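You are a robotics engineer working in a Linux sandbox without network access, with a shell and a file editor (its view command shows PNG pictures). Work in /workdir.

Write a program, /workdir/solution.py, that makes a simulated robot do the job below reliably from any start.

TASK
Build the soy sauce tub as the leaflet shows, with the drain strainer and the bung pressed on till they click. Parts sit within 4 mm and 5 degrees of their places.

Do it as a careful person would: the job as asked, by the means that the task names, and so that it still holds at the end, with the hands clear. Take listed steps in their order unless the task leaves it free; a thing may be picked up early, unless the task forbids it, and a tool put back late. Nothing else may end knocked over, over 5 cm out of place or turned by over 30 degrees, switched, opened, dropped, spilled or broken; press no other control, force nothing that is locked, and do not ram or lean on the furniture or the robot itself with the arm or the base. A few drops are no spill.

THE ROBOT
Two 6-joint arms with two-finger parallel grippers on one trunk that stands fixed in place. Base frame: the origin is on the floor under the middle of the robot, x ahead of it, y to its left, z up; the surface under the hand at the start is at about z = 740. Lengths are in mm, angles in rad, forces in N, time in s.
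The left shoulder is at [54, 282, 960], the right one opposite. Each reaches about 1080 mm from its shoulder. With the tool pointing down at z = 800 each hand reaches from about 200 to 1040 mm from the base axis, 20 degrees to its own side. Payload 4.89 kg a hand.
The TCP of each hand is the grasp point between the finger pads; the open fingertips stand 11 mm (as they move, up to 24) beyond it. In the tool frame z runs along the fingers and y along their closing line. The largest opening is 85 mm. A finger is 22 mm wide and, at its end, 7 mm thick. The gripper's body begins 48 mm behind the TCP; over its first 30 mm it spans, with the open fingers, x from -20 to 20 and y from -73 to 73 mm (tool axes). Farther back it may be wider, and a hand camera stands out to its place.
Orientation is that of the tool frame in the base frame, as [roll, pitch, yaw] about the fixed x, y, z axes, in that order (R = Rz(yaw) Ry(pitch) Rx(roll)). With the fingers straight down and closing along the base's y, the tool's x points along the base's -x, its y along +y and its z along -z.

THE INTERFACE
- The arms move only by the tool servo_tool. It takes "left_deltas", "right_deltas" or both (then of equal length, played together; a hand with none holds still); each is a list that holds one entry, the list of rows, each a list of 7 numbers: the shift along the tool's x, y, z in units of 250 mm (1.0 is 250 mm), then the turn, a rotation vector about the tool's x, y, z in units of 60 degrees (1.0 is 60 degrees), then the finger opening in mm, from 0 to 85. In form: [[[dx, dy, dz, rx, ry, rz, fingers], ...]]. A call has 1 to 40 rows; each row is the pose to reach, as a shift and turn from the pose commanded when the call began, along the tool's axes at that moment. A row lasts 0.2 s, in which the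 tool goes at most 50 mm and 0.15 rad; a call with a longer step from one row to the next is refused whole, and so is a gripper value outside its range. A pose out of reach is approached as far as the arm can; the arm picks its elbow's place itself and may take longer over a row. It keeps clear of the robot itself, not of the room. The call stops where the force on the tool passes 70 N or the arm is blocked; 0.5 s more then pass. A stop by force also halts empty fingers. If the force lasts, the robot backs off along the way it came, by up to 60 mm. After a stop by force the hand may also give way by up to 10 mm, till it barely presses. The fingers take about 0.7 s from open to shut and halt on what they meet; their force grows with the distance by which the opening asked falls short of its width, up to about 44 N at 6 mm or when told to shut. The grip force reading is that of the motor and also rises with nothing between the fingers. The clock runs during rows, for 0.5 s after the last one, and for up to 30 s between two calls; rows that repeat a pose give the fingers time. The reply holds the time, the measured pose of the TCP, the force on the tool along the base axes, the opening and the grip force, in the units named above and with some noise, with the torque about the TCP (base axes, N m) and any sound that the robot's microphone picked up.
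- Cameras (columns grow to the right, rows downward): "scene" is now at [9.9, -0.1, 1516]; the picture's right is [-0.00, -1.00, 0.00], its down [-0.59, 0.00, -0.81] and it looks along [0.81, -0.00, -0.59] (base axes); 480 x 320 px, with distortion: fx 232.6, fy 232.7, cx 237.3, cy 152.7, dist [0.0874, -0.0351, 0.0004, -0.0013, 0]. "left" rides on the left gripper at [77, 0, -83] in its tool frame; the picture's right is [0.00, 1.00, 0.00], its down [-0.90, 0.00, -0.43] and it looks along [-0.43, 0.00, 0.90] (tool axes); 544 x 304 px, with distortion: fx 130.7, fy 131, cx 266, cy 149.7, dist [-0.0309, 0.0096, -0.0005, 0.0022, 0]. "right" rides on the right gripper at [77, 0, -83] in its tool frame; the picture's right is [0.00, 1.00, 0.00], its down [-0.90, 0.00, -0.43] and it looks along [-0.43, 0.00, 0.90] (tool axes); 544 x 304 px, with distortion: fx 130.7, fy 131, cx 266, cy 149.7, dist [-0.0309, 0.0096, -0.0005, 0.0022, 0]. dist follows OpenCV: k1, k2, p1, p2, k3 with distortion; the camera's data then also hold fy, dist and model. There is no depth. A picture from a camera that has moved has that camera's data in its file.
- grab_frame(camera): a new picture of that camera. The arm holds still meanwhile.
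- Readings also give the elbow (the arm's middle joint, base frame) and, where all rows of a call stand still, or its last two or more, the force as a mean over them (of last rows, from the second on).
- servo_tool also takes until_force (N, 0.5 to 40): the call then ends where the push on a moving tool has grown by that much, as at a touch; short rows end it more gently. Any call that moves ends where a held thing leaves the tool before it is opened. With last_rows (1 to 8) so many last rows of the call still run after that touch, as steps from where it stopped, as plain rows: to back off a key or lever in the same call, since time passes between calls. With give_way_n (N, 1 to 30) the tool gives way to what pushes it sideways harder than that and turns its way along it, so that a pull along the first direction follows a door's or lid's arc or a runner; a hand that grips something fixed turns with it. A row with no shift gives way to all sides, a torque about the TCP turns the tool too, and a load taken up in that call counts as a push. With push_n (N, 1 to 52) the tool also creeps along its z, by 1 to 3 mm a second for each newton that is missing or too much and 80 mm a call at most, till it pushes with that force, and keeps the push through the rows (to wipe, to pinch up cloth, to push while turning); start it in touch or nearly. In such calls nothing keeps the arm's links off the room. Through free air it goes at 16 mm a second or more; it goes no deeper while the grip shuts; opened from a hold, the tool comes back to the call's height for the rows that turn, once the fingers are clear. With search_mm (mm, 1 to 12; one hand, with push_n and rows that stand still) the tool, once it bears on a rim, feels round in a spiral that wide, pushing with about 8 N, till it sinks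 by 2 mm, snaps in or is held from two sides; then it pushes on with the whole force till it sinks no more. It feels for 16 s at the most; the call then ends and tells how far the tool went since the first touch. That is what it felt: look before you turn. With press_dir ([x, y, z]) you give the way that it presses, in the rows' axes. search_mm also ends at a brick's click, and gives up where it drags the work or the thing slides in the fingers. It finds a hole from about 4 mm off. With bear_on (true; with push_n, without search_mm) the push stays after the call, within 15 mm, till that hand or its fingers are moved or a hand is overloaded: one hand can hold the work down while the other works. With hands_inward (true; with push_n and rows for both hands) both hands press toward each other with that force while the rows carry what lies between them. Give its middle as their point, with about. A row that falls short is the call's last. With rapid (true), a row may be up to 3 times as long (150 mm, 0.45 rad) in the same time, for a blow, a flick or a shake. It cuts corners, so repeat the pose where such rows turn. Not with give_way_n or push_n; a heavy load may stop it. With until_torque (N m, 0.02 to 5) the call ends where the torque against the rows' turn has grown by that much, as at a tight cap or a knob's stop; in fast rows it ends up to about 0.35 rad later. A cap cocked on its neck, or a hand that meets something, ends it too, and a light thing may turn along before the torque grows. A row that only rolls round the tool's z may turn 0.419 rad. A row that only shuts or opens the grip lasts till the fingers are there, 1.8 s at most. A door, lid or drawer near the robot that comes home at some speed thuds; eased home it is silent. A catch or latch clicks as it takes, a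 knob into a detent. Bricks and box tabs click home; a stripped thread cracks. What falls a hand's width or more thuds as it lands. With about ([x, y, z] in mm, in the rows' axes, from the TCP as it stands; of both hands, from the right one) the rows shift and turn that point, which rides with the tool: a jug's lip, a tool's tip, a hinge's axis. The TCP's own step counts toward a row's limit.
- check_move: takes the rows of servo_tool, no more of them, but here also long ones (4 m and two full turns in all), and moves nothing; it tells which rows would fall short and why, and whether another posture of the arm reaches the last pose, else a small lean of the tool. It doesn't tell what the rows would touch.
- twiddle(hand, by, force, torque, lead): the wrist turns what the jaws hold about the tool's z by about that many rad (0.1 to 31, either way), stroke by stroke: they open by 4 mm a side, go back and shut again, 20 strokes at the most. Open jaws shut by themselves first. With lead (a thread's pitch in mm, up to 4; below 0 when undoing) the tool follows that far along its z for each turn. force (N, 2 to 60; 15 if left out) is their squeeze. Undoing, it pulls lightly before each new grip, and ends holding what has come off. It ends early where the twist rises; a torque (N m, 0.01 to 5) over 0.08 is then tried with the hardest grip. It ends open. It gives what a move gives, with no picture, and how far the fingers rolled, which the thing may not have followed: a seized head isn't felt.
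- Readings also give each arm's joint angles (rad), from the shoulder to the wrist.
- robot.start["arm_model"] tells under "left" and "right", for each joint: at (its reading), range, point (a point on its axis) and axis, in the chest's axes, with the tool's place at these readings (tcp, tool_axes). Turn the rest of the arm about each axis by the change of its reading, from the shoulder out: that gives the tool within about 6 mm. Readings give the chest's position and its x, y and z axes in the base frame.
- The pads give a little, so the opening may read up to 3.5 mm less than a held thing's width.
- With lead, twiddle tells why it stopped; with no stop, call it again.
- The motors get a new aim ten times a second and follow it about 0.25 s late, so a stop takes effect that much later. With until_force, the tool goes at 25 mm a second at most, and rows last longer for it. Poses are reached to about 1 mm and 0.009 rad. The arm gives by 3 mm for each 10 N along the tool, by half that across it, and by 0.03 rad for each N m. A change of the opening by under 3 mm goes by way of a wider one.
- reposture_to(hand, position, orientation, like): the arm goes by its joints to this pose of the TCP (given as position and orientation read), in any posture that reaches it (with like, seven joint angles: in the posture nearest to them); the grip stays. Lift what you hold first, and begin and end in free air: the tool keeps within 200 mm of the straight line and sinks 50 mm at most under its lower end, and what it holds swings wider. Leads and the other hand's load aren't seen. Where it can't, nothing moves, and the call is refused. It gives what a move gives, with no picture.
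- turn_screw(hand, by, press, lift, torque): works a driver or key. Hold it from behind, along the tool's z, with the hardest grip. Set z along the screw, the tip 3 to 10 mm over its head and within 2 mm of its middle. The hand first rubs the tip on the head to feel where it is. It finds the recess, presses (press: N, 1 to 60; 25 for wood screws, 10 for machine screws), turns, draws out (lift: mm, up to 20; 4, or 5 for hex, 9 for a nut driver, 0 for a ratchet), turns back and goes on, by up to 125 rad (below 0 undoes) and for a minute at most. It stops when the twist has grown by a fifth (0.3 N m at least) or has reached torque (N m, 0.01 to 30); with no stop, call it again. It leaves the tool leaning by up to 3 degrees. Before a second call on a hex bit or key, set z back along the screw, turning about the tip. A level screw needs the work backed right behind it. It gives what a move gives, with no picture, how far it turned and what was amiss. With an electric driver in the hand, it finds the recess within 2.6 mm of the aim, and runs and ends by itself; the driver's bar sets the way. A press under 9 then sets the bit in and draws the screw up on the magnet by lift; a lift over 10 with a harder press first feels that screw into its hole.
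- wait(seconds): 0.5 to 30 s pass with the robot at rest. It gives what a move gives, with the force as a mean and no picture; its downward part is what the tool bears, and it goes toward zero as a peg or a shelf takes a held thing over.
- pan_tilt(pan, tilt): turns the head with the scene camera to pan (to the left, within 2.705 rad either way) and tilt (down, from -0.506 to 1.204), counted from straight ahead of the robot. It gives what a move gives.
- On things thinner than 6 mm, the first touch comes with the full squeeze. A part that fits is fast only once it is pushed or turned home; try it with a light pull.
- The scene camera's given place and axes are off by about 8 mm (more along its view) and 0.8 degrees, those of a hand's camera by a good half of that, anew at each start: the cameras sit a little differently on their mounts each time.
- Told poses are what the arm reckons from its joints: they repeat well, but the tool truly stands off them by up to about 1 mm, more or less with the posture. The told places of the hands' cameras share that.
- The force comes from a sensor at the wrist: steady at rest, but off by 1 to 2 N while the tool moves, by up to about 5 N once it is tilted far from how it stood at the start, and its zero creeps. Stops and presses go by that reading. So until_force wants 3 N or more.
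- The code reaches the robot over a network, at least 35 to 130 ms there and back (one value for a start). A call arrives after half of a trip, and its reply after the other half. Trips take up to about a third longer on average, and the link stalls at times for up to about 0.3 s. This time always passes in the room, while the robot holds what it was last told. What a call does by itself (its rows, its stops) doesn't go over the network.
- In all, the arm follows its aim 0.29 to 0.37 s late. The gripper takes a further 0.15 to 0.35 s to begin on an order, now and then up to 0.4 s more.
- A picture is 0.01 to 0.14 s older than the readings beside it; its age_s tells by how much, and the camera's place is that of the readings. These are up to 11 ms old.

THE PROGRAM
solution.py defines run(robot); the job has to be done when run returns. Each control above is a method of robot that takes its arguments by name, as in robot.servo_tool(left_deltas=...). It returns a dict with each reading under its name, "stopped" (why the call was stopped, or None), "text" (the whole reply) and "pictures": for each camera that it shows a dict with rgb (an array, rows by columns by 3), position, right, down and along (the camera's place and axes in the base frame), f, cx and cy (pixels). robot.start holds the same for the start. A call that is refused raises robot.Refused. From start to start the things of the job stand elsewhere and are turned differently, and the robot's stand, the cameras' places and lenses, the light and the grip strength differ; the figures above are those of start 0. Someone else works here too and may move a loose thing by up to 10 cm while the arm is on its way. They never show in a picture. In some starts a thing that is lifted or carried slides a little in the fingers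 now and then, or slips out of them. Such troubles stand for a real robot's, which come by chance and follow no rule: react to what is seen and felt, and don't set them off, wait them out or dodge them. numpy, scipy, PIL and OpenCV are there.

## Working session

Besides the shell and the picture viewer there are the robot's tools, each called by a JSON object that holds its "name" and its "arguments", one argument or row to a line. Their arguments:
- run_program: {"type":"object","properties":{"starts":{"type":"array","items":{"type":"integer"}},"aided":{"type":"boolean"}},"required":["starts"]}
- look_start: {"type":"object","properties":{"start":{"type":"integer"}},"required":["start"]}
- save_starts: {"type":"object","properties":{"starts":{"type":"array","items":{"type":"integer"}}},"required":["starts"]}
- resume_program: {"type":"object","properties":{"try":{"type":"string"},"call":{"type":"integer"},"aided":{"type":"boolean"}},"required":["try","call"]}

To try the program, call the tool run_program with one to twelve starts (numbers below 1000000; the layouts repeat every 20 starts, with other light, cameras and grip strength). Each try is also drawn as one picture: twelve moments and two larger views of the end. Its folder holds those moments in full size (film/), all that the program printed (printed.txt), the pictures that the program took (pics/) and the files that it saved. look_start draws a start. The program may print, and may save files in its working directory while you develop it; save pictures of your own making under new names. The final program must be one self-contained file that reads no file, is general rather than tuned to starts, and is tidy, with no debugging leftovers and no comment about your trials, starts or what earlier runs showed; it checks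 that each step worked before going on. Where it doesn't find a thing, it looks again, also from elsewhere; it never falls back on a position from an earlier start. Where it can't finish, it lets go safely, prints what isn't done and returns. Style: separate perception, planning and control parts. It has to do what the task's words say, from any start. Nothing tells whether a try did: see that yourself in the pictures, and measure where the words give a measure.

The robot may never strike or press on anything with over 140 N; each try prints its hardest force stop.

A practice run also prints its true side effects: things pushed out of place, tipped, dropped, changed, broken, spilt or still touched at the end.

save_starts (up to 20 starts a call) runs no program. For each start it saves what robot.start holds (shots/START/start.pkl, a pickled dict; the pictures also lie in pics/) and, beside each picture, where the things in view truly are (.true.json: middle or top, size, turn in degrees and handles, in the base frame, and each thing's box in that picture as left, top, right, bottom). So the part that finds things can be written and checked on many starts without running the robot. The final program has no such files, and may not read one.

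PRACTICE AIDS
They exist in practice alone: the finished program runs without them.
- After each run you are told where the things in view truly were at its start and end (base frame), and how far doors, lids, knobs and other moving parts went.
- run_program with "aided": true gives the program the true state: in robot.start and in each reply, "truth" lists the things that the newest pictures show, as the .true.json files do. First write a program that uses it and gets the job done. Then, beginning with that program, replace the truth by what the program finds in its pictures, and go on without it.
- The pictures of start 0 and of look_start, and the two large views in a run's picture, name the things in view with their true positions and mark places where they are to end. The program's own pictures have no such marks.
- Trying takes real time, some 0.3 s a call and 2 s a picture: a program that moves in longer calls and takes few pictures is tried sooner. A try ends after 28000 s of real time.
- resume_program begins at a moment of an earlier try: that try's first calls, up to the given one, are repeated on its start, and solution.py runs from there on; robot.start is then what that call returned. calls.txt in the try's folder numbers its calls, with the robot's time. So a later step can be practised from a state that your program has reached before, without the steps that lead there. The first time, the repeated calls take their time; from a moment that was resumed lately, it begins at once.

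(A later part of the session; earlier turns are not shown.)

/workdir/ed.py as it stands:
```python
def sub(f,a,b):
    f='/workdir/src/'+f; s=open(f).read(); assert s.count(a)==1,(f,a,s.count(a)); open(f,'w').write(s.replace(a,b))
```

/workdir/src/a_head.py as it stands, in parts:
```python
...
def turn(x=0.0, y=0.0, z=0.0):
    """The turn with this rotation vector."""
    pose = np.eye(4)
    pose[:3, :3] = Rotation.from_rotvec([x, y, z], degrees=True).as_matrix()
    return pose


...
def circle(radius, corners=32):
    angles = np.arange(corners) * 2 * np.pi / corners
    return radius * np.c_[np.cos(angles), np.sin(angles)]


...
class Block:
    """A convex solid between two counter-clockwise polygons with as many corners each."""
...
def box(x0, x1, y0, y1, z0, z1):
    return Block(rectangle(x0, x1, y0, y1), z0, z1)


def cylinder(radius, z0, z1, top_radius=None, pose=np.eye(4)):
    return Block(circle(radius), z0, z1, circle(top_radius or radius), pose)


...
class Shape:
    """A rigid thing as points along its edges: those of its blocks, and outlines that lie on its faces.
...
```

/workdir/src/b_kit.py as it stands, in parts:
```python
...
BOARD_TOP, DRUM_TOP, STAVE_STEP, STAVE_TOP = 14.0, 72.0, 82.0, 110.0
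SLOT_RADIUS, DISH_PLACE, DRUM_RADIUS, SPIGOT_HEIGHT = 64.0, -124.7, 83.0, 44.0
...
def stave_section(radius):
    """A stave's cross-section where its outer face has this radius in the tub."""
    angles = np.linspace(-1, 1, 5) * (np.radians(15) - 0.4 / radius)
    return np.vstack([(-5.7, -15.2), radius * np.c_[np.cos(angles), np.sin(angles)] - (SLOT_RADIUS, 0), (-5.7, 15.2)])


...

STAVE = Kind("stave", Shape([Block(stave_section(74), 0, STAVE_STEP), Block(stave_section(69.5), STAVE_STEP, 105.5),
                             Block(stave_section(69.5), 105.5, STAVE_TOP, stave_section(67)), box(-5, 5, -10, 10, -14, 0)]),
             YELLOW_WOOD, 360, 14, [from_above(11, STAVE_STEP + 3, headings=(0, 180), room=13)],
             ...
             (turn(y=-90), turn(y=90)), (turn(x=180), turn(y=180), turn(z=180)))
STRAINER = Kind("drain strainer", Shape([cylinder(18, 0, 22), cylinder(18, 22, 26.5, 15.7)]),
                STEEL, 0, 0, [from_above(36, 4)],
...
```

```bash
cd /workdir && cat src/f_job.py src/y_dbg.py src/z_run.py; cat x/drop.py
```

```text
# ======================================================================================================
# The job
# ======================================================================================================

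class Lost(Exception):
    """Something is not where it was thought to be; the argument is the point round which to look."""


class Job:
    VIEWS = {"right": ((700, -350), (870, -350), (740, -40)), "left": ((700, 300), (870, 330), (870, 150), (700, 130))}
    MORE_VIEWS = ((620, -200), (780, -520), (920, -200), (620, 0), (780, 240), (620, 420), (920, 440), (940, 60))

    def __init__(self, robot):
        self.sounds, self.bench = [], Bench()
        self.arms = [Arm(robot, side, self.sounds) for side in ("right", "left")]
        self.parked = set()

    # Getting about ------------------------------------------------------------------------------------

    def travel(self, arm, goal, room, skin=None, rest=1):
        """Takes the arm to the goal on a free way, more slowly with a load; tells whether it got there."""
        step = 48 if skin is None else 32
        skin = hand_skin(round(arm.opening)) if skin is None else skin
        way = plan_route(arm.reach, room, arm.aim, goal, skin)
        if way is None:
            raise Stuck(f"the {arm.side} arm finds no free way")
        self.parked.discard(arm)
        sabotage(self, arm, way, step)
        return arm.move(*way, step=step, rest=rest) and np.linalg.norm(difference(goal, arm.pose)) < 5

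    def park(self, arm, room):
        if arm not in self.parked:
            self.travel(arm, shift(500, 480 * arm.reach.sign, 1020) @ turn(y=180), room, rest=0)
            self.parked.add(arm)

    def make_way(self, arm, room):
        for other in self.arms:
            if other is not arm:
                self.park(other, room)

    def look_at(self, arm, room, point, distance=250, **how):
        """A picture of the point, in a list; the list is empty where the arm can't get a view of it."""
        pose = plan_look(arm.reach, room, hand_skin(85), np.array(point, float), distance, **how)
        if pose is None:
            return []
        self.make_way(arm, room)
        arm.opening = 85
        self.travel(arm, pose, room)
        return [arm.look()]

    def arm_near(self, point):
        return self.arms[int(point[1] > 0)]

    # Finding things -----------------------------------------------------------------------------------

    def survey(self):
        """Finds the tub, calibrates both cameras on it and finds the trays and the parts."""
        high, views = Room([], TRAY + 130), []
        for arm in self.arms:
            for point in self.VIEWS[arm.side]:
                views += self.look_at(arm, high, (*point, TRAY))
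            if self.bench.the(TUB) is None:
                self.locate(TUB, views[-1:], high)
            views += self.calibrate(arm, high)
        for kind in (STAVE_TRAY, HOOP_TRAY):
            self.locate(kind, views, high)
        for point in self.MORE_VIEWS:
            self.bench.stock_rack(views)
            for kind in self.bench.missing():
                fit = self.bench.find(kind, views)
                note("found", kind.name, fit.support)
                if fit.support >= Bench.SURE:
                    self.bench.things.append(Thing(kind, fit.pose))
            if not self.bench.missing():
                return
            views += self.look_at(self.arm_near(point), high, (*point, TRAY))

    def locate(self, kind, views, room):
        """Finds the tub or a tray in these pictures, or else in new ones."""
        for point in ((760, -120), (760, 80), (900, -120), (900, 80), (780, -330), (780, 260), None):
            fit = self.bench.find_tub(views[-1:]) if kind is TUB else self.bench.find_tray(kind, views)
            note("located", kind.name, fit.support)
            if fit.support >= Bench.SURE:
                return self.bench.put(kind, fit.pose)
            if point:
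                views = views + self.look_at(self.arm_near(point), room, (*point, TRAY))
        raise Stuck(f"the {kind.name} is nowhere to be seen")

    def calibrate(self, arm, room):
        for _ in range(3):
            tub, views = self.bench.the(TUB).pose, []
            for roll, lean in ((0, 40), (-80, 15), (0, 15), (80, 15)):
                views += self.look_at(arm, room, apply(tub, (0, 0, DRUM_TOP)), 90, roll=roll, lean=lean, origin=np.zeros(3))
            fit = calibrate(views, tub)
            note("calibrated", fit.support, arm.camera.mount_error, fit.pose[:3, 3], heading(fit.pose))
            front = face_front(views, fit.pose)
            if fit.support > 0.8 and front.support > 0.6:
                self.bench.put(TUB, front.pose)
                return views
            arm.camera = Camera()
            self.locate(TUB, self.look_at(arm, room, tub[:3, 3]), room)
        raise Stuck(f"the {arm.side} camera can't be calibrated on the tub bottom")

    def take_stock(self, near):
        """Looks round the point, then over the whole table, till every part is accounted for."""
        room, views = Room(self.bench.solids(), TRAY + 40), []
        x, y = near[:2]
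        rounds = [[(x - 50, y - 45), (x + 20, y + 45)], [(x - 110, y + 70), (x + 70, y - 70)],
                  self.VIEWS["left"], self.VIEWS["right"], self.MORE_VIEWS[:4], self.MORE_VIEWS[4:]]
        for points in rounds:
            for point in points:
                arm = self.arm_near(near if points in rounds[:2] else point)
                views += self.look_at(arm, room, (*point, TRAY), 270)
            self.bench.stock_rack(views)
            for kind in self.bench.missing():
                fit = self.bench.find(kind, views)
                if fit.support >= Bench.SURE:
                    self.bench.things.append(Thing(kind, fit.pose))
            if not self.bench.missing():
                return
        raise Stuck(f"a {self.bench.missing()[0].name} is nowhere to be seen")

    # Handling one part --------------------------------------------------------------------------------

    def lose(self, thing):
        self.bench.things.remove(thing)
        raise Lost(thing.middle)

    def aim_at(self, carry):
        """Takes the hand over the part and sees from there whether it still lies as it did."""
        arm, thing, room = carry.arm, carry.thing, self.bench.room()
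        self.make_way(arm, room)
        arm.opening = carry.grip.opening
        self.travel(arm, carry.hover(), room)
        racked, askew = thing.on is STAVE_TRAY, tilt(thing.pose) > 3
        fit = examine(thing.kind, thing.pose, [arm.look()], self.bench.solids(thing),
                      (2, 2, 0.3, askew, askew, 0 if racked else 2))
        off = difference(thing.pose, fit.pose)
        note("before pick", fit.support, off)
        if fit.support < 0.4:
            self.lose(thing)
        thing.pose = thing.pose @ shift(off[0]) if racked and abs(off[1]) < 4 else fit.pose

    def pick(self, carry):
        """Grips the part and lifts it a little, unless it is held back."""
        arm, thing, grip = carry.arm, carry.thing, carry.grip
        pick = thing.pose @ carry.tool
        if arm.move(raised(pick, carry.hover()[2, 3] - pick[2, 3] - 12), pick, step=10, rest=1, until_force=8):
            arm.set_fingers(0)
            note("gripped", arm.gap, arm.pose[:3, 3] - pick[:3, 3], arm.force)
            if max(grip.width - 3.5, grip.width / 2) < arm.gap < grip.width + 3.5:
                carry.tool = carry.tool @ nudge(difference(pick, arm.pose) * (1, 0, 1, 0, 1, 0))
                free = arm.move(raised(arm.aim, 19), step=5, rest=1, until_force=4)
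                note("lifted", free, arm.pose[2, 3] - pick[2, 3], arm.force)
                self.check_hold(carry)
                if free:
                    return
                arm.move(raised(arm.aim, pick[2, 3] - arm.pose[2, 3]), step=5, rest=1, until_force=8)
            arm.set_fingers(grip.opening)
        arm.move(raised(arm.aim, carry.hover()[2, 3] - pick[2, 3]), step=15)
        self.lose(thing)

    def check_hold(self, carry):
        arm = carry.arm
        if arm.gap < 0.4 * carry.grip.width or "left the tool" in (arm.reply["stopped"] or ""):
            carry.thing.pose = arm.pose @ inverse(carry.tool)
            note("DROPPED", carry.thing.pose[:3, 3], extra(arm))
            drop_views(self, carry)
            self.lose(carry.thing)

    def carry_to(self, carry, goal):
        arrived = self.travel(carry.arm, goal, self.bench.room(carry.thing), carry.skin())
        self.check_hold(carry)
        return arrived

    def measure(self, carry):
        """Sees how the part sits in the hand and where its seat is; tells whether the seat was seen."""
        arm, thing, step = carry.arm, carry.thing, carry.step
        view, expected = arm.look(), arm.pose @ inverse(carry.tool)
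        laid_out = carry.grip in thing.kind.grips
        fit = examine_held(thing.kind, expected, view, self.bench.solids(thing), 1 if laid_out else 3)
        slid = np.linalg.norm(difference(expected, fit.pose)[:3]) > 4.5
        known = laid_out and thing.kind in (STRAINER, KEY) and not slid
        thing.pose, thing.on = expected if known or fit.support < 0.5 else fit.pose, None
        carry.tool = inverse(thing.pose) @ arm.pose
        return step.on is None or self.bench.check(step.fixture, [view])

    def bring(self, carry):
        """Carries the part to its entry and sets it straight there; tells whether it got there."""
        if not self.carry_to(carry, carry.stations(self.bench)[0]):
            return False
        for _ in range(3):
            if not self.measure(carry):
                return False
            entry = carry.stations(self.bench)[0]
            if np.abs(difference(carry.arm.aim, entry)).max() < 5:
                break
            carry.arm.move(entry, step=10, rest=1, until_force=6)
            self.check_hold(carry)
        return True

    def push(self, carry, end, way):
        """Pushes till the part goes no farther; gives how far it is short of its place."""
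        arm, step = carry.arm, carry.step
        short = (end[:3, 3] - arm.pose[:3, 3]) @ way
        for count, force in enumerate(step.forces + step.forces[-1:]):
            arm.move(shift(*way * (short + step.beyond)) @ arm.aim, step=4, rest=1, until_force=force)
            self.check_hold(carry)
            before, short = short, (end[:3, 3] - arm.pose[:3, 3]) @ way
            note("push", force, short, arm.pose[:3, 3] - end[:3, 3], arm.force)
            if short < 0.7 or count + 1 >= len(step.forces) and (before - short < 0.4 or short > step.depth - 2):
                break
        return short

    def seat(self, carry):
        """Pushes the part into its seat, feeling round where it meets the rim; tells whether it is in."""
        arm, step = carry.arm, carry.step
        for width in (4, 6, 8, 8):
            (_, mouth, end), way = carry.stations(self.bench), step.base(self.bench)[:3, :3] @ step.way
            arm.move(mouth, step=8, rest=1, until_force=6)
            note("mouth", width, arm.pose[:3, 3] - mouth[:3, 3], arm.force)
            self.check_hold(carry)
            short = self.push(carry, end, way)
            if short > step.slack and step.feel:
                arm.send([arm.aim] * 2, push_n=step.feel, search_mm=width, press_dir=(way @ arm.aim[:3, :3]).tolist())
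                note("SEARCH", arm.pose[:3, 3] - end[:3, 3], arm.force, extra(arm))
                short = self.push(carry, end, way)
            if short <= step.slack:
                return True
            arm.move(shift(*way * min(short - step.depth - 9, -5)) @ arm.aim, step=8, rest=1)
            self.check_hold(carry)
            self.measure(carry)
        return False

    def let_go(self, carry):
        arm, thing = carry.arm, carry.thing
        thing.pose = arm.pose @ inverse(carry.tool)
        arm.set_fingers(carry.grip.release)
        arm.move(carry.hover(), step=15, rest=1)

    def put_back(self, carry, pose):
        """Sets the part down where it was taken from."""
        self.carry_to(carry, raised(pose @ carry.tool, 19))
        carry.arm.move(raised(pose @ carry.tool, -3), step=4, rest=1, until_force=5)
        self.let_go(carry)

    def confirm(self, carry):
        """Sees whether the part sits on its place, with the hand off it."""
        thing, step = carry.thing, carry.step
        view = carry.arm.look()
        self.bench.check(step.fixture, [view])
        thing.pose, thing.on = step.base(self.bench) @ carry.place, step.fixture
        spread = (2, 0.5, 0.5, 1, 1, 1) if thing.kind is SPIGOT else (1, 1, 1, 1, 1, 1)
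        fit = fit_shape(thing.kind.shape, [view], thing.pose, spread, screens=self.bench.solids(thing))
        note("after", fit.support, difference(thing.pose, fit.pose))
        note_truth(carry.arm, thing, self.bench.the(TUB).pose)
        if fit.support < 0.45 or not thing.kind.is_alike(thing.pose, fit.pose):
            self.lose(thing)
        if thing.kind is SPIGOT:
            thing.pose = thing.pose @ shift(*difference(thing.pose, fit.pose)[:2])
        thing.step = step if step in LEAFLET else None

    def carry_out(self, carry):
        thing, step = carry.thing, carry.step
        note("==", step.name, carry.arm.side, thing.pose[:2, 3], 180 - tilt(carry.tool), carry.arm.reply["time_s"])
        self.aim_at(carry)
        origin = thing.pose
        self.pick(carry)
        if not (self.bring(carry) and self.seat(carry)):
            self.put_back(carry, origin)
            raise Lost(carry.stations(self.bench)[2][:3, 3])
        self.let_go(carry)
        if step.on:
            self.confirm(carry)

    # The whole ----------------------------------------------------------------------------------------

    def to_do(self):
        return [step for step in LEAFLET if not any(thing.step is step for thing in self.bench.things)]

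    def build(self):
        """Does the leaflet's steps in their order, and takes stock whenever something is amiss."""
        for _ in range(3 * len(LEAFLET)):
            if not self.to_do():
                return
            checkpoint(self)
            step, *later = self.to_do()
            try:
                carry = plan_step(self.arms, self.bench, step, [other for other in later if other.kind is step.kind])
                if carry is None:
                    raise Stuck(f"no hand can bring the {step.kind.name} to its place")
                self.carry_out(carry)
            except Lost as lost:
                self.take_stock(*lost.args)
        raise Stuck("too much went wrong")

    def run(self):
        try:
            if not restore(self):
                self.survey()
            self.build()
            for arm in self.arms:
                self.park(arm, self.bench.room())
            print("The tub is built.")
        except Stuck as trouble:
            print(f"Stopped: {trouble}. Not done: {', '.join(step.name for step in self.to_do())}.")


import os, pickle
np.set_printoptions(precision=1, suppress=True, linewidth=170)
VIEW_COUNT = itertools.count()
CALLS = [0]


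def note(*items):
    with open("log.txt", "a") as file:
        print(*["%.2f" % item if isinstance(item, (float, np.floating)) else item for item in items], file=file)


def extra(arm):
    return " | ".join(line for line in arm.reply["text"].split("\n") if not line.startswith(
        ("left_", "right_", "time_s", "chest", "head", "truth", "left j", "right j")))[:400]


def note_stop(arm):
    stop = arm.reply["stopped"]
    if stop and "as much as was asked" not in stop:
        note("STOP", stop, arm.force)


def keep_view(arm, picture):
    number = next(VIEW_COUNT)
    note("  view", number, arm.reply["time_s"])
    picture = dict(picture, truth=arm.seen.get("truth"))
    pickle.dump(dict(picture, tool=arm.pose, gap=arm.gap, side=arm.side, camera=vars(arm.camera)), open(f"v{number}.pkl", "wb"))


def note_truth(arm, thing, tub):
    truth = arm.seen.get("truth")
    if truth:
        things = truth["things"] if isinstance(truth, dict) else truth
        middle = apply(thing.pose, (thing.kind.skin.min(0) + thing.kind.skin.max(0)) / 2)
        near = min(things, key=lambda t: np.linalg.norm(t["centre"] - middle))
        base = [t for t in things if t["name"] == "tub bottom"]
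        note("  truth", near["name"], (near["centre"] - middle) @ thing.pose[:3, :3], near["yaw"] + 90 - heading(thing.pose), near.get("size"),
             "tub", base and base[0]["centre"] - apply(tub, (-36, 0, 40)))


class Counting:
    def __init__(self, robot):
        self._robot = robot

    def __getattr__(self, name):
        value = getattr(self._robot, name)
        if name in ("start", "Refused"):
            return value

        def call(*a, **k):
            CALLS[0] += 1
            return value(*a, **k)
        return call


CHECKS = itertools.count()


def checkpoint(job):
    number = next(CHECKS)
    note("checkpoint", number, "call", CALLS[0])
    name = lambda kind: kind and kind.name
    state = dict(calls=CALLS[0], sounds=list(job.sounds),
                 things=[(t.kind.name, t.pose, name(t.on), t.step and LEAFLET.index(t.step)) for t in job.bench.things],
                 arms=[(a.aim, a.opening, vars(a.camera), a in job.parked) for a in job.arms])
    pickle.dump(state, open(f"cp{number}.pkl", "wb"))


KINDS = {kind.name: kind for kind in (TUB, STAVE_TRAY, HOOP_TRAY, *PARTS)}


def load_things(state):
    things = []
    for name, pose, on, step in state["things"]:
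        things.append(Thing(KINDS[name], pose, KINDS.get(on)))
        things[-1].step = None if step is None else LEAFLET[step]
    return things


def restore(job):
    if job.arms[0].robot.start["time_s"] < 1:
        return False
    state = pickle.load(open(open("/workdir/resume.txt").read().strip(), "rb"))
    job.bench.things, CALLS[0] = load_things(state), state["calls"]
    for arm, (aim, opening, camera, parked) in zip(job.arms, state["arms"]):
        arm.aim, arm.opening = aim, opening
        vars(arm.camera).update(camera)
        if parked:
            job.parked.add(arm)
    return True


def drop_views(job, carry):
    pass


def sabotage(job, arm, way, step):
    pass


def run(robot):
    Job(Counting(robot)).run()


class Dropped(Exception):
    pass


ARMED = []


def sabotage(job, arm, way, step):
    if step != 32 or not ARMED:
        return
    carry, poses = ARMED.pop(), [arm.aim]
    for goal in way:
        poses += list(arm.reach.leg(poses[-1], goal, step))
    poses = poses[1:] + poses[-1:] * 2
    k = RNG.integers(0, len(poses) - 1)
    if k > 6:
        arm.follow(poses[:k - 5]); poses, k = poses[k - 5:], 5
    rows = arm.rows(poses[:k + 4])
    for row in rows[k:]:
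        row[6] = float(carry.grip.width + 14)
    arm.read(arm.robot.servo_tool(**{arm.side + "_deltas": [rows]}))
    arm.aim, arm.opening = arm.pose, carry.grip.width + 14
    carry.thing.pose = arm.pose @ inverse(carry.tool)
    raise Dropped


def things_of(arm):
    t = arm.seen.get("truth")
    return t["things"] if isinstance(t, dict) else t or []


def run(robot):
    global RNG
    RNG = np.random.default_rng(int(robot.start["left_position"][0] * 10))
    job = Job(Counting(robot))
    job.survey()
    bench, extra_solids, known = job.bench, [], []
    plain = bench.solids
    bench.solids = lambda without=None: plain(without) + extra_solids
    staves = [s for s in LEAFLET if s.kind is STAVE]
    plan = [(s, 0) for s in staves[:int(RNG.integers(0, 5))]]
    rest = [LEAFLET[0], LEAFLET[1], LEAFLET[2], Step("spigot key", KEY, TUB, [shift(-103, 0, 53)], 16, (5, 8)), staves[5], staves[7], staves[10],
            LEAFLET[16], LEAFLET[17], LEAFLET[18], Step("bung", BUNG, TUB, [shift(z=190)], 14, (5, 8))]
    plan += [(rest[k], 1) for k in RNG.permutation(len(rest))]
    for number, (step, drop) in enumerate(plan):
        try:
            carry = plan_step(job.arms, bench, step, [])
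            if carry is None:
                note("no plan", step.name); continue
            ARMED[:] = [carry] * drop
            job.carry_out(carry)
        except (Lost, Stuck) as trouble:
            note("lost", step.name, trouble)
        except Dropped:
            thing, arm = carry.thing, carry.arm
            bench.things.remove(thing)
            checkpoint(job)
            first = next(VIEW_COUNT) + 1
            x, y, _ = thing.middle
            tub = bench.the(TUB).pose
            room = Room(bench.solids() + [(Shape([cylinder(85, 0, 130 + 100 * any(t.step for t in bench.things))]), tub)], TRAY + 100)
            seen = {}
            try:
                for dx, dy in ((0, 0), (-110, -80), (-110, 80), (40, 90), (40, -90)):
                    if job.look_at(arm, room, (x + dx, y + dy, TRAY), 240):
                        for t in things_of(arm):
                            seen[t["name"], tuple(np.round(np.array(t["centre"]) / 6))] = t
                strays = [t for t in seen.values() if t["name"] not in ("tub bottom",) and "tray" not in t["name"] and "leaflet" not in t["name"]
                          and min(np.linalg.norm(np.array(t["centre"]) - m) for m in [o.middle for o in bench.things] + known) > 7]
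                note("DROP", step.kind.name, "at", thing.middle, "views from", first, [(t["name"], t["centre"], t["tilt"], t["yaw"], t["foot_top_z"]) for t in strays])
                close = next(VIEW_COUNT) + 1
                for t in strays:
                    known.append(np.array(t["centre"]))
                    radius = 0.5 * max(t["size"])
                    extra_solids.append((Shape([cylinder(radius, 0, t["foot_top_z"][1] - 740)]), shift(*t["centre"][:2], 740)))
                    for o in list(bench.things):
                        if o.kind.name == t["name"] and not any(np.linalg.norm(np.array(u["centre"]) - o.middle) < 7 for u in seen.values()):
                            bench.things.remove(o)
                for t in strays[:1]:
                    room = Room(bench.solids(), TRAY + 30)
                    for roll, lean in ((0, 30), (-100, 10), (100, 10)):
                        job.look_at(arm, room, t["centre"], 60 + 0.25 * max(t["size"]), roll=roll, lean=lean, origin=np.zeros(3))
                pickle.dump(dict(kind=step.kind.name, at=thing.middle, first=first, close=close, end=next(VIEW_COUNT), strays=strays, cp=next(CHECKS) - 1),
                            open(f"d{number}.pkl", "wb"))
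            except Stuck as trouble:
                note("stuck", trouble)
```

```bash
cd /workdir && cat dev.py ed.py lg.sh; cat /tmp/t.py /tmp/h1.py /tmp/h2.py; ls runs; nproc
```

```text
import pickle,glob,sys,os
from PIL import Image
from mont import mont
for f in sorted(glob.glob('/workdir/src/[a-y]_*.py')): exec(compile(open(f).read(),f,'exec'))
np.set_printoptions(precision=2,suppress=True,linewidth=170)
MOUNT=np.eye(4); MOUNT[:3,:3]=Rotation.from_matrix(np.array([[0,1,0],[-.903,0,-.4297],[-.4297,0,.903]]).T).as_matrix(); MOUNT[:3,3]=77,0,-83
H2={'right':np.array([1.057, -3.512, 3.21, 0.57*.573, -0.018*.573, -0.492*.573]),'left':np.array([3.736, 2.914, 5.36, 0.144*.573, -0.248*.573, -0.478*.573])}
def cam(m):
    c=Camera(); c.mount_error=m; return c
def V2(n,run='runs/006_start2'):
    p=pickle.load(open(f'{run}/{n}.pkl','rb'))
    side=p.get('side') or ('left' if n.split('_')[0] in('lid','bung','dish','stave') else 'right')
    v=View(p,np.eye(4),p.get('gap',85),cam(H2[side])); v.tool=v.told@inverse(MOUNT); return v
def overlay(view,items,s=5,size=None,name='',reach=1.5,cen=None,gamma=.7,screens=()):
    E=[(Edges(view,sh,po,reach,screens),po) for sh,po in items]
    uv=np.concatenate([view.project(apply(po,e.points)) for e,po in E])
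    if not len(uv): uv=np.concatenate([view.project(apply(po,sh.points)) for sh,po in items])
    c=(uv.min(0)+uv.max(0))/2 if cen is None else view.project(np.array(cen,float))
    if s is None: s=min(np.array(size)/(np.ptp(uv,axis=0)+14))
    size=size or (400,400)
    M=np.array([[-s,0,s*c[0]+size[0]/2],[0,-s,s*c[1]+size[1]/2]])
    im=cv2.warpAffine(view.rgb,M,size,flags=cv2.INTER_CUBIC)
    im=np.ascontiguousarray((255*np.clip(im,0,1)**gamma).astype(np.uint8))
    for e,po in E:
        if not len(e.points): continue
        m=e.misses(inverse(view.pose)@po)
        for q,ok in zip(view.project(apply(po,e.points))@M[:,:2].T+M[:,2],(np.abs(m)<.7)&(e.strength>.05)):
            cv2.circle(im,(int(q[0]*16),int(q[1]*16)),14,(0,255,255) if ok else (255,0,255),-1,cv2.LINE_AA,4)
    cv2.putText(im,name,(3,12),0,.45,(255,0,0),1)
    return im
def show(ims,cols=4,out='v/a.png'): mont(ims,out=out,cols=cols,crop=None,s=1,rot=False)
def fitdims(make,views,x0,spread,reaches=(2.5,2,1.5,1.5,1.2)):
    """make(x)->(shape,pose); linearised by re-matching nearest points"""
    x=np.array(x0,float); spread=np.array(spread,float)
    for reach in reaches:
        sh,po=make(x); E=[Edges(v,sh,po,reach) for v in views]; W=apply(po,sh.points)
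        D=[]
        for k in range(len(x)):
            s2,p2=make(x+1e-4*np.eye(len(x))[k]); W2=apply(p2,s2.points)
            from scipy.spatial import cKDTree
            d,j=cKDTree(W2).query(W); D.append((W2[j]-W)/1e-4*(d<1e-2)[:,None])
        D=np.array(D); xl=x.copy()
        def res(y):
            Wy=W+np.tensordot(y-xl,D,1)
            return np.concatenate([np.sum((e.view.project(Wy[e.index])-e.found)*e.across,1) for e in E])
        x,cov=solve(res,x,spread,np.concatenate([e.weight for e in E]),.5*reach,np.array(x0,float))
    return x,np.sqrt(np.diag(cov))
import json,time
def startviews(st):
    d=pickle.load(open(f'shots/{st}/start.pkl','rb')); out=[]
    for s in ('left','right'):
        v=View(d['pictures'][s],np.eye(4),85,Camera()); v.tool=v.told@inverse(MOUNT); out.append(v)
    return out
def truetub(st):
    t=json.load(open(f'shots/{st%20}/pics/000_scene.true.json'))['things'][0]
    return upright(*t['centre'][:2],740,t['yaw']+90)@shift(36)
def loadview(f,m):
    p=pickle.load(open(f,'rb')); return View(p,p['tool'],p['gap'],m)
def survey(st):
    r=f'runs/011_start{st}'; S=[];C=[]; tubs=[]
    for side in ('right','left'):
        m=Camera(); c=[loadview(f,m) for f in sorted(glob.glob(f'{r}/{side}_c*.pkl'))]; tubs.append(calibrate(c,truetub(st)).pose)
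        C+=c; S+=[loadview(f,m) for f in sorted(glob.glob(f'{r}/{side}_s*.pkl'))]
    return S,C,tubs
def camof(d):
    c=Camera(); c.__dict__.update(d)
    if 'colour_doubt' not in d: c.drum_colour=np.array([[1,.5,0],[0,1,-.25],[0,0,1]])@c.drum_colour; c.colour_doubt=np.zeros(3)
    return c
def RV(run,n):
    p=pickle.load(open(f'/workdir/runs/{run}/v{n}.pkl','rb')); c=camof(p['camera']); return View(p,p['tool'],p['gap'],c)
def raw(view,cen,s=4,size=(400,400),name='',gamma=.7):
    c=view.project(np.array(cen,float)); M=np.array([[-s,0,s*c[0]+size[0]/2],[0,-s,s*c[1]+size[1]/2]])
    im=np.ascontiguousarray((255*np.clip(cv2.warpAffine(view.rgb,M,size,flags=cv2.INTER_CUBIC),0,1)**gamma).astype(np.uint8)); cv2.putText(im,name,(3,12),0,.45,(255,0,0),1); return im
note=lambda *a:None
def fitdims(make,views,x0,spread,reaches=(3,2.5,2,1.5,1.5,1.2),poses=None):
    """make(x)->(shape,pose); poses: optional per-view frame"""
    from scipy.spatial import cKDTree
    x0=np.array(x0,float); x=x0.copy(); spread=np.array(spread,float); poses=poses or [np.eye(4)]*len(views)
    for reach in reaches:
        sh,po=make(x); E=[Edges(v,sh,P@po,reach) for v,P in zip(views,poses)]; W=apply(po,sh.points); D=[]
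        for k in range(len(x)):
            s2,p2=make(x+1e-4*np.eye(len(x))[k]); W2=apply(p2,s2.points)
            d,j=cKDTree(W2).query(W); D.append((W2[j]-W)/1e-4*(d<1e-2)[:,None])
        D=np.array(D); xl=x.copy()
        def res(y):
            Wy=W+np.tensordot(y+x0-xl,D,1)
            return np.concatenate([np.sum((e.view.project(apply(P,Wy[e.index]))-e.found)*e.across,1) for e,P in zip(E,poses)])
        x=x0+solve(res,x-x0,spread,np.concatenate([e.weight for e in E]),.5*reach)
    return x,np.mean(np.abs(res(x-x0))<.5)
def calviews(run):
    out=[];P=[]
    for ns in ((3,4,5,6),(11,12,13,14)):
        c=Camera(); V=[RV(run,n) for n in ns]
        for v in V: v.camera=c
        f=calibrate(V,truetub(int(run.split('start')[1]))); out+=V; P+=[f.pose]*4
    return out,P
def loadcp(run,k):
    st=pickle.load(open(f'/workdir/runs/{run}/cp{k}.pkl','rb')); b=Bench(); b.things=load_things(st)
    class A: pass
    arms=[]
    for side,(aim,op,cam,pk) in zip(('right','left'),st['arms']):
        a=A(); a.side=side; a.aim=aim; a.opening=op; a.reach=Reach(side); a.camera=camof(cam); arms.append(a)
    return b,arms
def truth(run,n):
    t=pickle.load(open(f'/workdir/runs/{run}/v{n}.pkl','rb'))['truth']; return t['things'] if isinstance(t,dict) else t
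def surveyed(run,nv=15):
    V=[RV(run,n) for n in range(nv)]
    for v in V[:7]: v.camera=V[7].camera if 0 else RV(run,[n for n in range(15,40) if pickle.load(open(f'/workdir/runs/{run}/v{n}.pkl','rb'))['side']=='right'][0]).camera
    cl=RV(run,[n for n in range(15,50) if pickle.load(open(f'/workdir/runs/{run}/v{n}.pkl','rb'))['side']=='left'][0]).camera
    for v in V[7:]: v.camera=cl
    b=Bench(); b.things.append(Thing(TUB,pickle.load(open(f'/workdir/runs/{run}/cp0.pkl','rb'))['tub'])); return b,V
def sub(f,a,b):
    f='/workdir/src/'+f; s=open(f).read(); assert s.count(a)==1,(f,a,s.count(a)); open(f,'w').write(s.replace(a,b))
#!/bin/bash
# lg.sh run from-pattern [lines]
grep -v "^found\|^front\|^checkpoint" /workdir/runs/$1/log.txt | sed -n "/${2:-== }/,\$p" | sed -E 's/ +/ /g; s/\[ /[/g; s/ \]/]/g' | cut -c1-${W:-330} | head -${3:-50}
exec(open('/workdir/dev.py').read())
LOG=[]; note=lambda *a:LOG.append(a)
for st in (1,3,6,7,8,9,10,11):
    t=time.time(); b,V=surveyed(f'018_start{st}'); LOG.clear(); out=[]
    for k in (STAVE_TRAY,HOOP_TRAY):
        f=b.find_tray(k,V); b.put(k,f.pose); out+=['%s %s %.1f'%(np.sort(LOG[-1][1])[::-1][:3].round(),f.pose[:3,3].round(1),heading(f.pose))]
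    b.stock_rack(V); R=np.array([np.r_[l[1],l[2][:3]] for l in LOG if l[0]=='rack'])
    print(st,*out,'\n   rack min sup %.2f'%R[:,0].min(),'mean',R[:,1:].mean(0),'max',np.abs(R[:,1:]).max(0),end=' ')
    for k in (LID,BROAD_HOOP,NARROW_HOOP,DISH,BUNG,SPIGOT,STRAINER,KEY):
        f=b.find(k,V); print(k.name[:3],'%.2f'%f.support,end=' ')
        if f.pose is not None: b.things.append(Thing(k,f.pose))
    print('%.0fs'%(time.time()-t))
exec(open('/workdir/dev.py').read())
def case(st,n):
    run=f'019_start{st}'; d=pickle.load(open(f'runs/{run}/d{n}.pkl','rb')); b,_=loadcp(run,d['cp'])
    W=[RV(run,k) for k in range(d['first'],d['close']-1)]; C=[RV(run,k) for k in range(d['close'],d['end'])]
    return d,b,W,C
if __name__=='__main__':
  ims=[]
  for st,n in ((3,3),(1,2),(2,7),(4,1)):
    d,b,W,C=case(st,n); kind=KINDS[d['kind']]; t=time.time()
    cl=[Clues(v,kind.colour,b.things) for v in W]; t1=time.time()
    x,y=d['at'][:2]; G=guess_poses(kind,cl,b.room(),(x-200,x+200,y-200,y+200),5)
    print(st,n,kind.name,'%.1f %.1f'%(t1-t,time.time()-t1),[(round(s,2),apply(p,kind.middle).round(),round(tilt(p))) for s,p in G[:3]],[t['centre'] for t in d['strays']])
    c=cl[0]; ims+=[np.uint8(255*W[0].rgb[::-1,::-1]),np.uint8(np.clip(128+np.dstack([c.odds]*3)*100,0,255)*(c.depths>0)[...,None])[::-1,::-1],np.uint8(np.clip(np.dstack([c.edges.real*.5+.5,c.edges.imag*.5+.5,abs(c.edges)])*255,0,255))[::-1,::-1]]
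  show(ims,3)
import sys; A=sys.argv[1:]; __name__='x'; exec(open('/tmp/h1.py').read())
res={}
for st in map(int,A):
    prev=[]
    for n in sorted(int(f.split('/d')[-1][:-4]) for f in glob.glob(f'runs/019_start{st}/d*.pkl')):
        d,b,W,C=case(st,n); kind=KINDS[d['kind']]; t=time.time(); b.things+=prev; x,y=d['at'][:2]
        h=Hunt(kind,W,b); f=h.best((max(570,x-250),min(x+250,1000),y-250,y+250)); log=h.log; m=apply(f.pose,kind.middle); V=W; wide=f
        T=[t for t in d['strays'] if t['name']==kind.name]
        if C and T and d['strays'][0] is T[0]:
            V=C+nearest_views(W,m,2); h=Hunt(kind,V,b); f=h.best((m[0]-50,m[0]+50,m[1]-50,m[1]+50)); log=h.log; m=apply(f.pose,kind.middle)
        alt=[l for l in log if not kind.is_alike(l[3],f.pose,5,15)]
        res[st,n]=(kind.name,f.pose,wide.pose,f.support,log[0][:3],alt and alt[0][:3],T and (np.linalg.norm(T[-1]['centre']-m),tilt(f.pose)-T[-1]['tilt']),V is W)
        if f.support>.45: prev=prev+[Thing(kind,f.pose)]
    pickle.dump(res,open(f'/tmp/hunt{A[0]}.pkl','wb'))
002_start0
003_start0
004_start2
005_start2
006_start2
007_start2
008_start2
009_start2
010_start2
011_start0
011_start12
011_start4
011_start5
012_start0
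012_start12
012_start2
014_start12
014_start13
014_start2
014_start20
015_start12
015_start13
015_start2
015_start20
016_start12
016_start13
016_start2
016_start20
017_start2
018_start1
018_start10
018_start11
018_start3
018_start6
018_start7
018_start8
018_start9
019_start0
019_start1
019_start2
019_start3
019_start4
019_start5
019_start6
019_start7
2
```

```bash
cd /workdir && cat sim.py resc.py
```

```text
"""planning check with a kinematic robot and true positions"""
import os,sys,time,json; sys.path.insert(0,'/workdir'); from fake import Fake
import glob
for f in sorted(glob.glob('/workdir/src/[a-z]_*.py')): exec(compile(open(f).read(),f,'exec'))
LOG=[]
note=lambda *a:LOG.append(a); keep_view=checkpoint=note_truth=sabotage=lambda *a:None; fit_shape=lambda s,v,p,*a,**k:Fit(p,1)
examine=lambda k,p,*a:Fit(p,1); examine_held=examine; Bench.check=lambda *a:True; Arm.look=lambda s:None
_pc=plan_step
def plan_step(*a):
    global CUR,SLOW; t=time.time(); CUR=_pc(*a); SLOW=max(SLOW,time.time()-t); return CUR
_sf=Arm.set_fingers
def sf(s,o): _sf(s,o); s.gap=max(o,CUR.grip.width)
Arm.set_fingers=sf; Job.check_hold=lambda *a:None
_seat=Job.seat
def seat(s,c):
    r=_seat(s,c); c.arm.move(c.stations(s.bench)[2]); return r
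Job.seat=seat
def oracle(st):
    t=json.load(open(f'/workdir/shots/{st}/pics/000_scene.true.json'))['things'][0]
    tub=upright(*t['centre'][:2],740,t['yaw']+90)@shift(36); tray=upright(788,235,740)
    T=[Thing(TUB,tub),Thing(STAVE_TRAY,tray),Thing(HOOP_TRAY,upright(788,-325,740)),Thing(STRAINER,upright(903.7,-413.3,750)),Thing(DISH,upright(738,135,750)),Thing(SPIGOT,upright(788.3,-381.3,768.2,90)),Thing(KEY,upright(688,-410,768)),
       Thing(BROAD_HOOP,upright(871,-263,750)),Thing(NARROW_HOOP,upright(701,-263,750)),Thing(LID,upright(698.6,294.8,757)),Thing(BUNG,upright(663,165,764))]
    return T+[Thing(STAVE,p,STAVE_TRAY) for p in rack_places(tray)]
if __name__=='__main__':
  for st in map(int,sys.argv[1:]):
    T=oracle(st); tub=T[0].pose
    def survey(s): s.bench.things=T
    Job.survey=survey; r=Fake(st); LOG.clear(); SLOW=0; t0=time.process_time(); run(r)
    print(st,tub[:2,3],'%.0f'%heading(tub),'sim %.0f cpu %.0f slowest %.1f'%(r.t,time.process_time()-t0,SLOW),' '.join('%s%.0f'%(l[2][0],l[4])+('(%d%d)'%(l[3][0]>860,round((l[3][1]-115)/48)) if 'stave' in l[1] else '') for l in LOG if l[0]=='=='))
"""rescue planning on made-up fallen poses"""
import sys; args=sys.argv[1:]; __name__='x'; exec(open('/workdir/sim.py').read())
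rng=np.random.default_rng(int(args[0]))
class A: pass
def arms_():
    out=[]
    for side in ('right','left'):
        a=A(); a.side=side; a.reach=Reach(side); a.aim=shift(500,480*a.reach.sign,1020)@turn(y=180); out.append(a)
    return out
def state(st,k):
    b=Bench(); b.things=oracle(st)
    for i,step in enumerate(LEAFLET[:k]):
        later=[s for s in LEAFLET[i+1:] if s.kind is step.kind]
        t=b.loose(step.kind)[0] if step.kind is not STAVE else min(b.loose(STAVE),key=lambda t:t.pose[1,3]+t.pose[0,3]/3)
        t.pose,t.step,t.on=step.base(b)@step.places[0],step,TUB
    return b
R={'stave':[turn(y=-90),turn(y=90),turn(x=105)],'drain strainer':[turn(y=90),turn(y=180)],'drip dish':[turn(y=180)],'spigot':[turn(x=90),turn(x=180),turn(y=-90),turn()],'spigot key':[turn(y=90),turn(x=90),turn(x=180)],
   'bung':[turn(y=90),turn(y=180)],'lid':[turn(),turn(y=10)],'broad hoop':[turn(y=12)],'narrow hoop':[turn(y=20)]}
for name in args[2:] or R:
    ks=[i for i,s in enumerate(LEAFLET) if s.kind.name==name]
    for ri,rest in enumerate(R[name]):
        res=[]; slow=0
        for n in range(int(args[1])):
            k=rng.choice(ks); step=LEAFLET[k]; b=state(rng.integers(20),k); arms=arms_()
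            t=b.loose(step.kind)[0] if step.kind is not STAVE else min(b.loose(STAVE),key=lambda t:t.pose[1,3]+t.pose[0,3]/3)
            room=b.room(t); t.on=None
            while True:
                p=upright(rng.uniform(650,920),rng.uniform(-300,250),0,rng.uniform(0,360))@rest@shift(*-t.kind.middle)
                sp=room.spare(apply(p,t.kind.skin),2); p=raised(p,-sp.min()); g=room.spare(apply(p,t.kind.skin),2)-apply(p,t.kind.skin)[:,2]
                if np.ptp(g)<1 and -g.max()<760 or t.kind in HOOPS+(LID,) and np.ptp(g)<20 and -g.max()<760: break
            t.pose=p; hops=''
            for hop in range(5):
                t0=time.time(); c=plan_rescue(arms,b,t,step,stages(step.kind)); slow=max(slow,time.time()-t0)
                if c is None: hops+='X(%d,%d)'%tuple(t.middle[:2]); break
                hops+='.' if c.step is step else 'g' if c.step.on else 't'
                if c.step is step: break
                t.pose=c.step.base(b)@c.place
            res.append(hops)
        print(name,ri,' '.join(res),'slow %.1f'%slow,flush=True)
```

```bash
cd /workdir && python3 - <<'E'
from ed import sub
sub('b_kit.py','''(np.radians(15) - 0.4 / radius)
    return np.vstack([(-5.7, -15.2), radius * np.c_[np.cos(angles), np.sin(angles)] - (SLOT_RADIUS, 0), (-5.7, 15.2)])''','''(np.radians(15) - 0.5 / radius)
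    return np.vstack([(-5.5, -15.1), radius * np.c_[np.cos(angles), np.sin(angles)] - (SLOT_RADIUS, 0), (-5.5, 15.1)])''')
sub('b_kit.py','''Block(stave_section(69.5), STAVE_STEP, 105.5),
                             Block(stave_section(69.5), 105.5, STAVE_TOP, stave_section(67)), box(-5, 5, -10, 10, -14, 0)]),''','''Block(stave_section(69.3), STAVE_STEP, STAVE_TOP),
                             box(-5, 5, -10, 10, -14, 0)]),''')
sub('b_kit.py','''Shape([cylinder(18, 0, 22), cylinder(18, 22, 26.5, 15.7)]),''','''Shape([cylinder(18, 0, 22), cylinder(18, 22, 26.5, 15.7)],
                                        [(circle(8.5, 16), turn(x=180), 0)]),''')
E
python3 /tmp/t.py
```

```text
1 [84. 53. 47.] [788.8 234.5 739.5] -0.0 [80. 66. 44.] [ 788.  -325.2  740.4] -0.1 
   rack min sup 0.73 mean [-0.45  0.46  0.88] max [0.66 1.2  1.65] lid 0.69 bro 0.65 nar 0.71 dri 0.72 bun 0.86 spi 0.82 dra 0.72 spi 0.76 18s
3 [81. 52. 37.] [787.4 235.6 739.4] -0.1 [71. 57.  0.] [ 786.4 -325.7  739.9] -0.1 
   rack min sup 0.60 mean [-0.2  -0.03  0.87] max [0.52 0.4  1.26] lid 0.73 bro 0.72 nar 0.74 dri 0.82 bun 0.85 spi 0.83 dra 0.74 spi 0.78 17s
6 [86. 48. 41.] [787.8 234.9 740.5] 0.0 [75. 56.  0.] [ 787.9 -323.9  739.9] -0.6 
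   rack min sup 0.64 mean [-0.41  0.1   0.78] max [0.94 1.06 1.32] lid 0.72 bro 0.67 nar 0.66 dri 0.74 bun 0.87 spi 0.81 dra 0.80 spi 0.65 16s
7 [76. 50. 49.] [787.9 235.1 739.8] 0.2 [70.  0.] [ 788.  -325.6  740.6] -0.1 
   rack min sup 0.61 mean [-0.55  0.12  0.65] max [1.08 1.02 1.45] lid 0.68 bro 0.67 nar 0.71 dri 0.81 bun 0.85 spi 0.82 dra 0.68 spi 0.81 15s
8 [82. 56. 45.] [787.4 229.1 739.5] 1.7 [80. 61.  0.] [ 787.5 -325.5  741. ] 0.0 
   rack min sup 0.66 mean [-0.5   0.19  0.81] max [0.9  1.   1.63] lid 0.71 bro 0.68 nar 0.67 dri 0.84 bun 0.89 spi 0.84 dra 0.72 spi 0.85 15s
9 [81. 53. 42.] [788.1 234.8 740.1] -0.0 [73. 61.  0.] [ 788.2 -325.9  740.3] -0.3 
   rack min sup 0.55 mean [-0.45  0.01  0.79] max [1.06 1.16 1.29] lid 0.65 bro 0.62 nar 0.63 dri 0.70 bun 0.76 spi 0.81 dra 0.58 spi 0.67 15s
10 [85. 58. 52.] [788.  235.7 739. ] -0.0 [76.  0.] [ 786.8 -325.1  740.4] -0.2 
   rack min sup 0.69 mean [-0.43  0.02  1.04] max [0.83 0.51 1.65] lid 0.71 bro 0.63 nar 0.72 dri 0.79 bun 0.90 spi 0.90 dra 0.72 spi 0.85 15s
11 [70. 50. 35.] [787.1 235.3 740.2] -0.0 [77. 58.  0.] [ 786.6 -325.4  740.6] 0.0 
   rack min sup 0.66 mean [-0.36 -0.19  1.1 ] max [0.65 0.58 1.77] lid 0.67 bro 0.65 nar 0.68 dri 0.75 bun 0.74 spi 0.79 dra 0.69 spi 0.72 16s
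```

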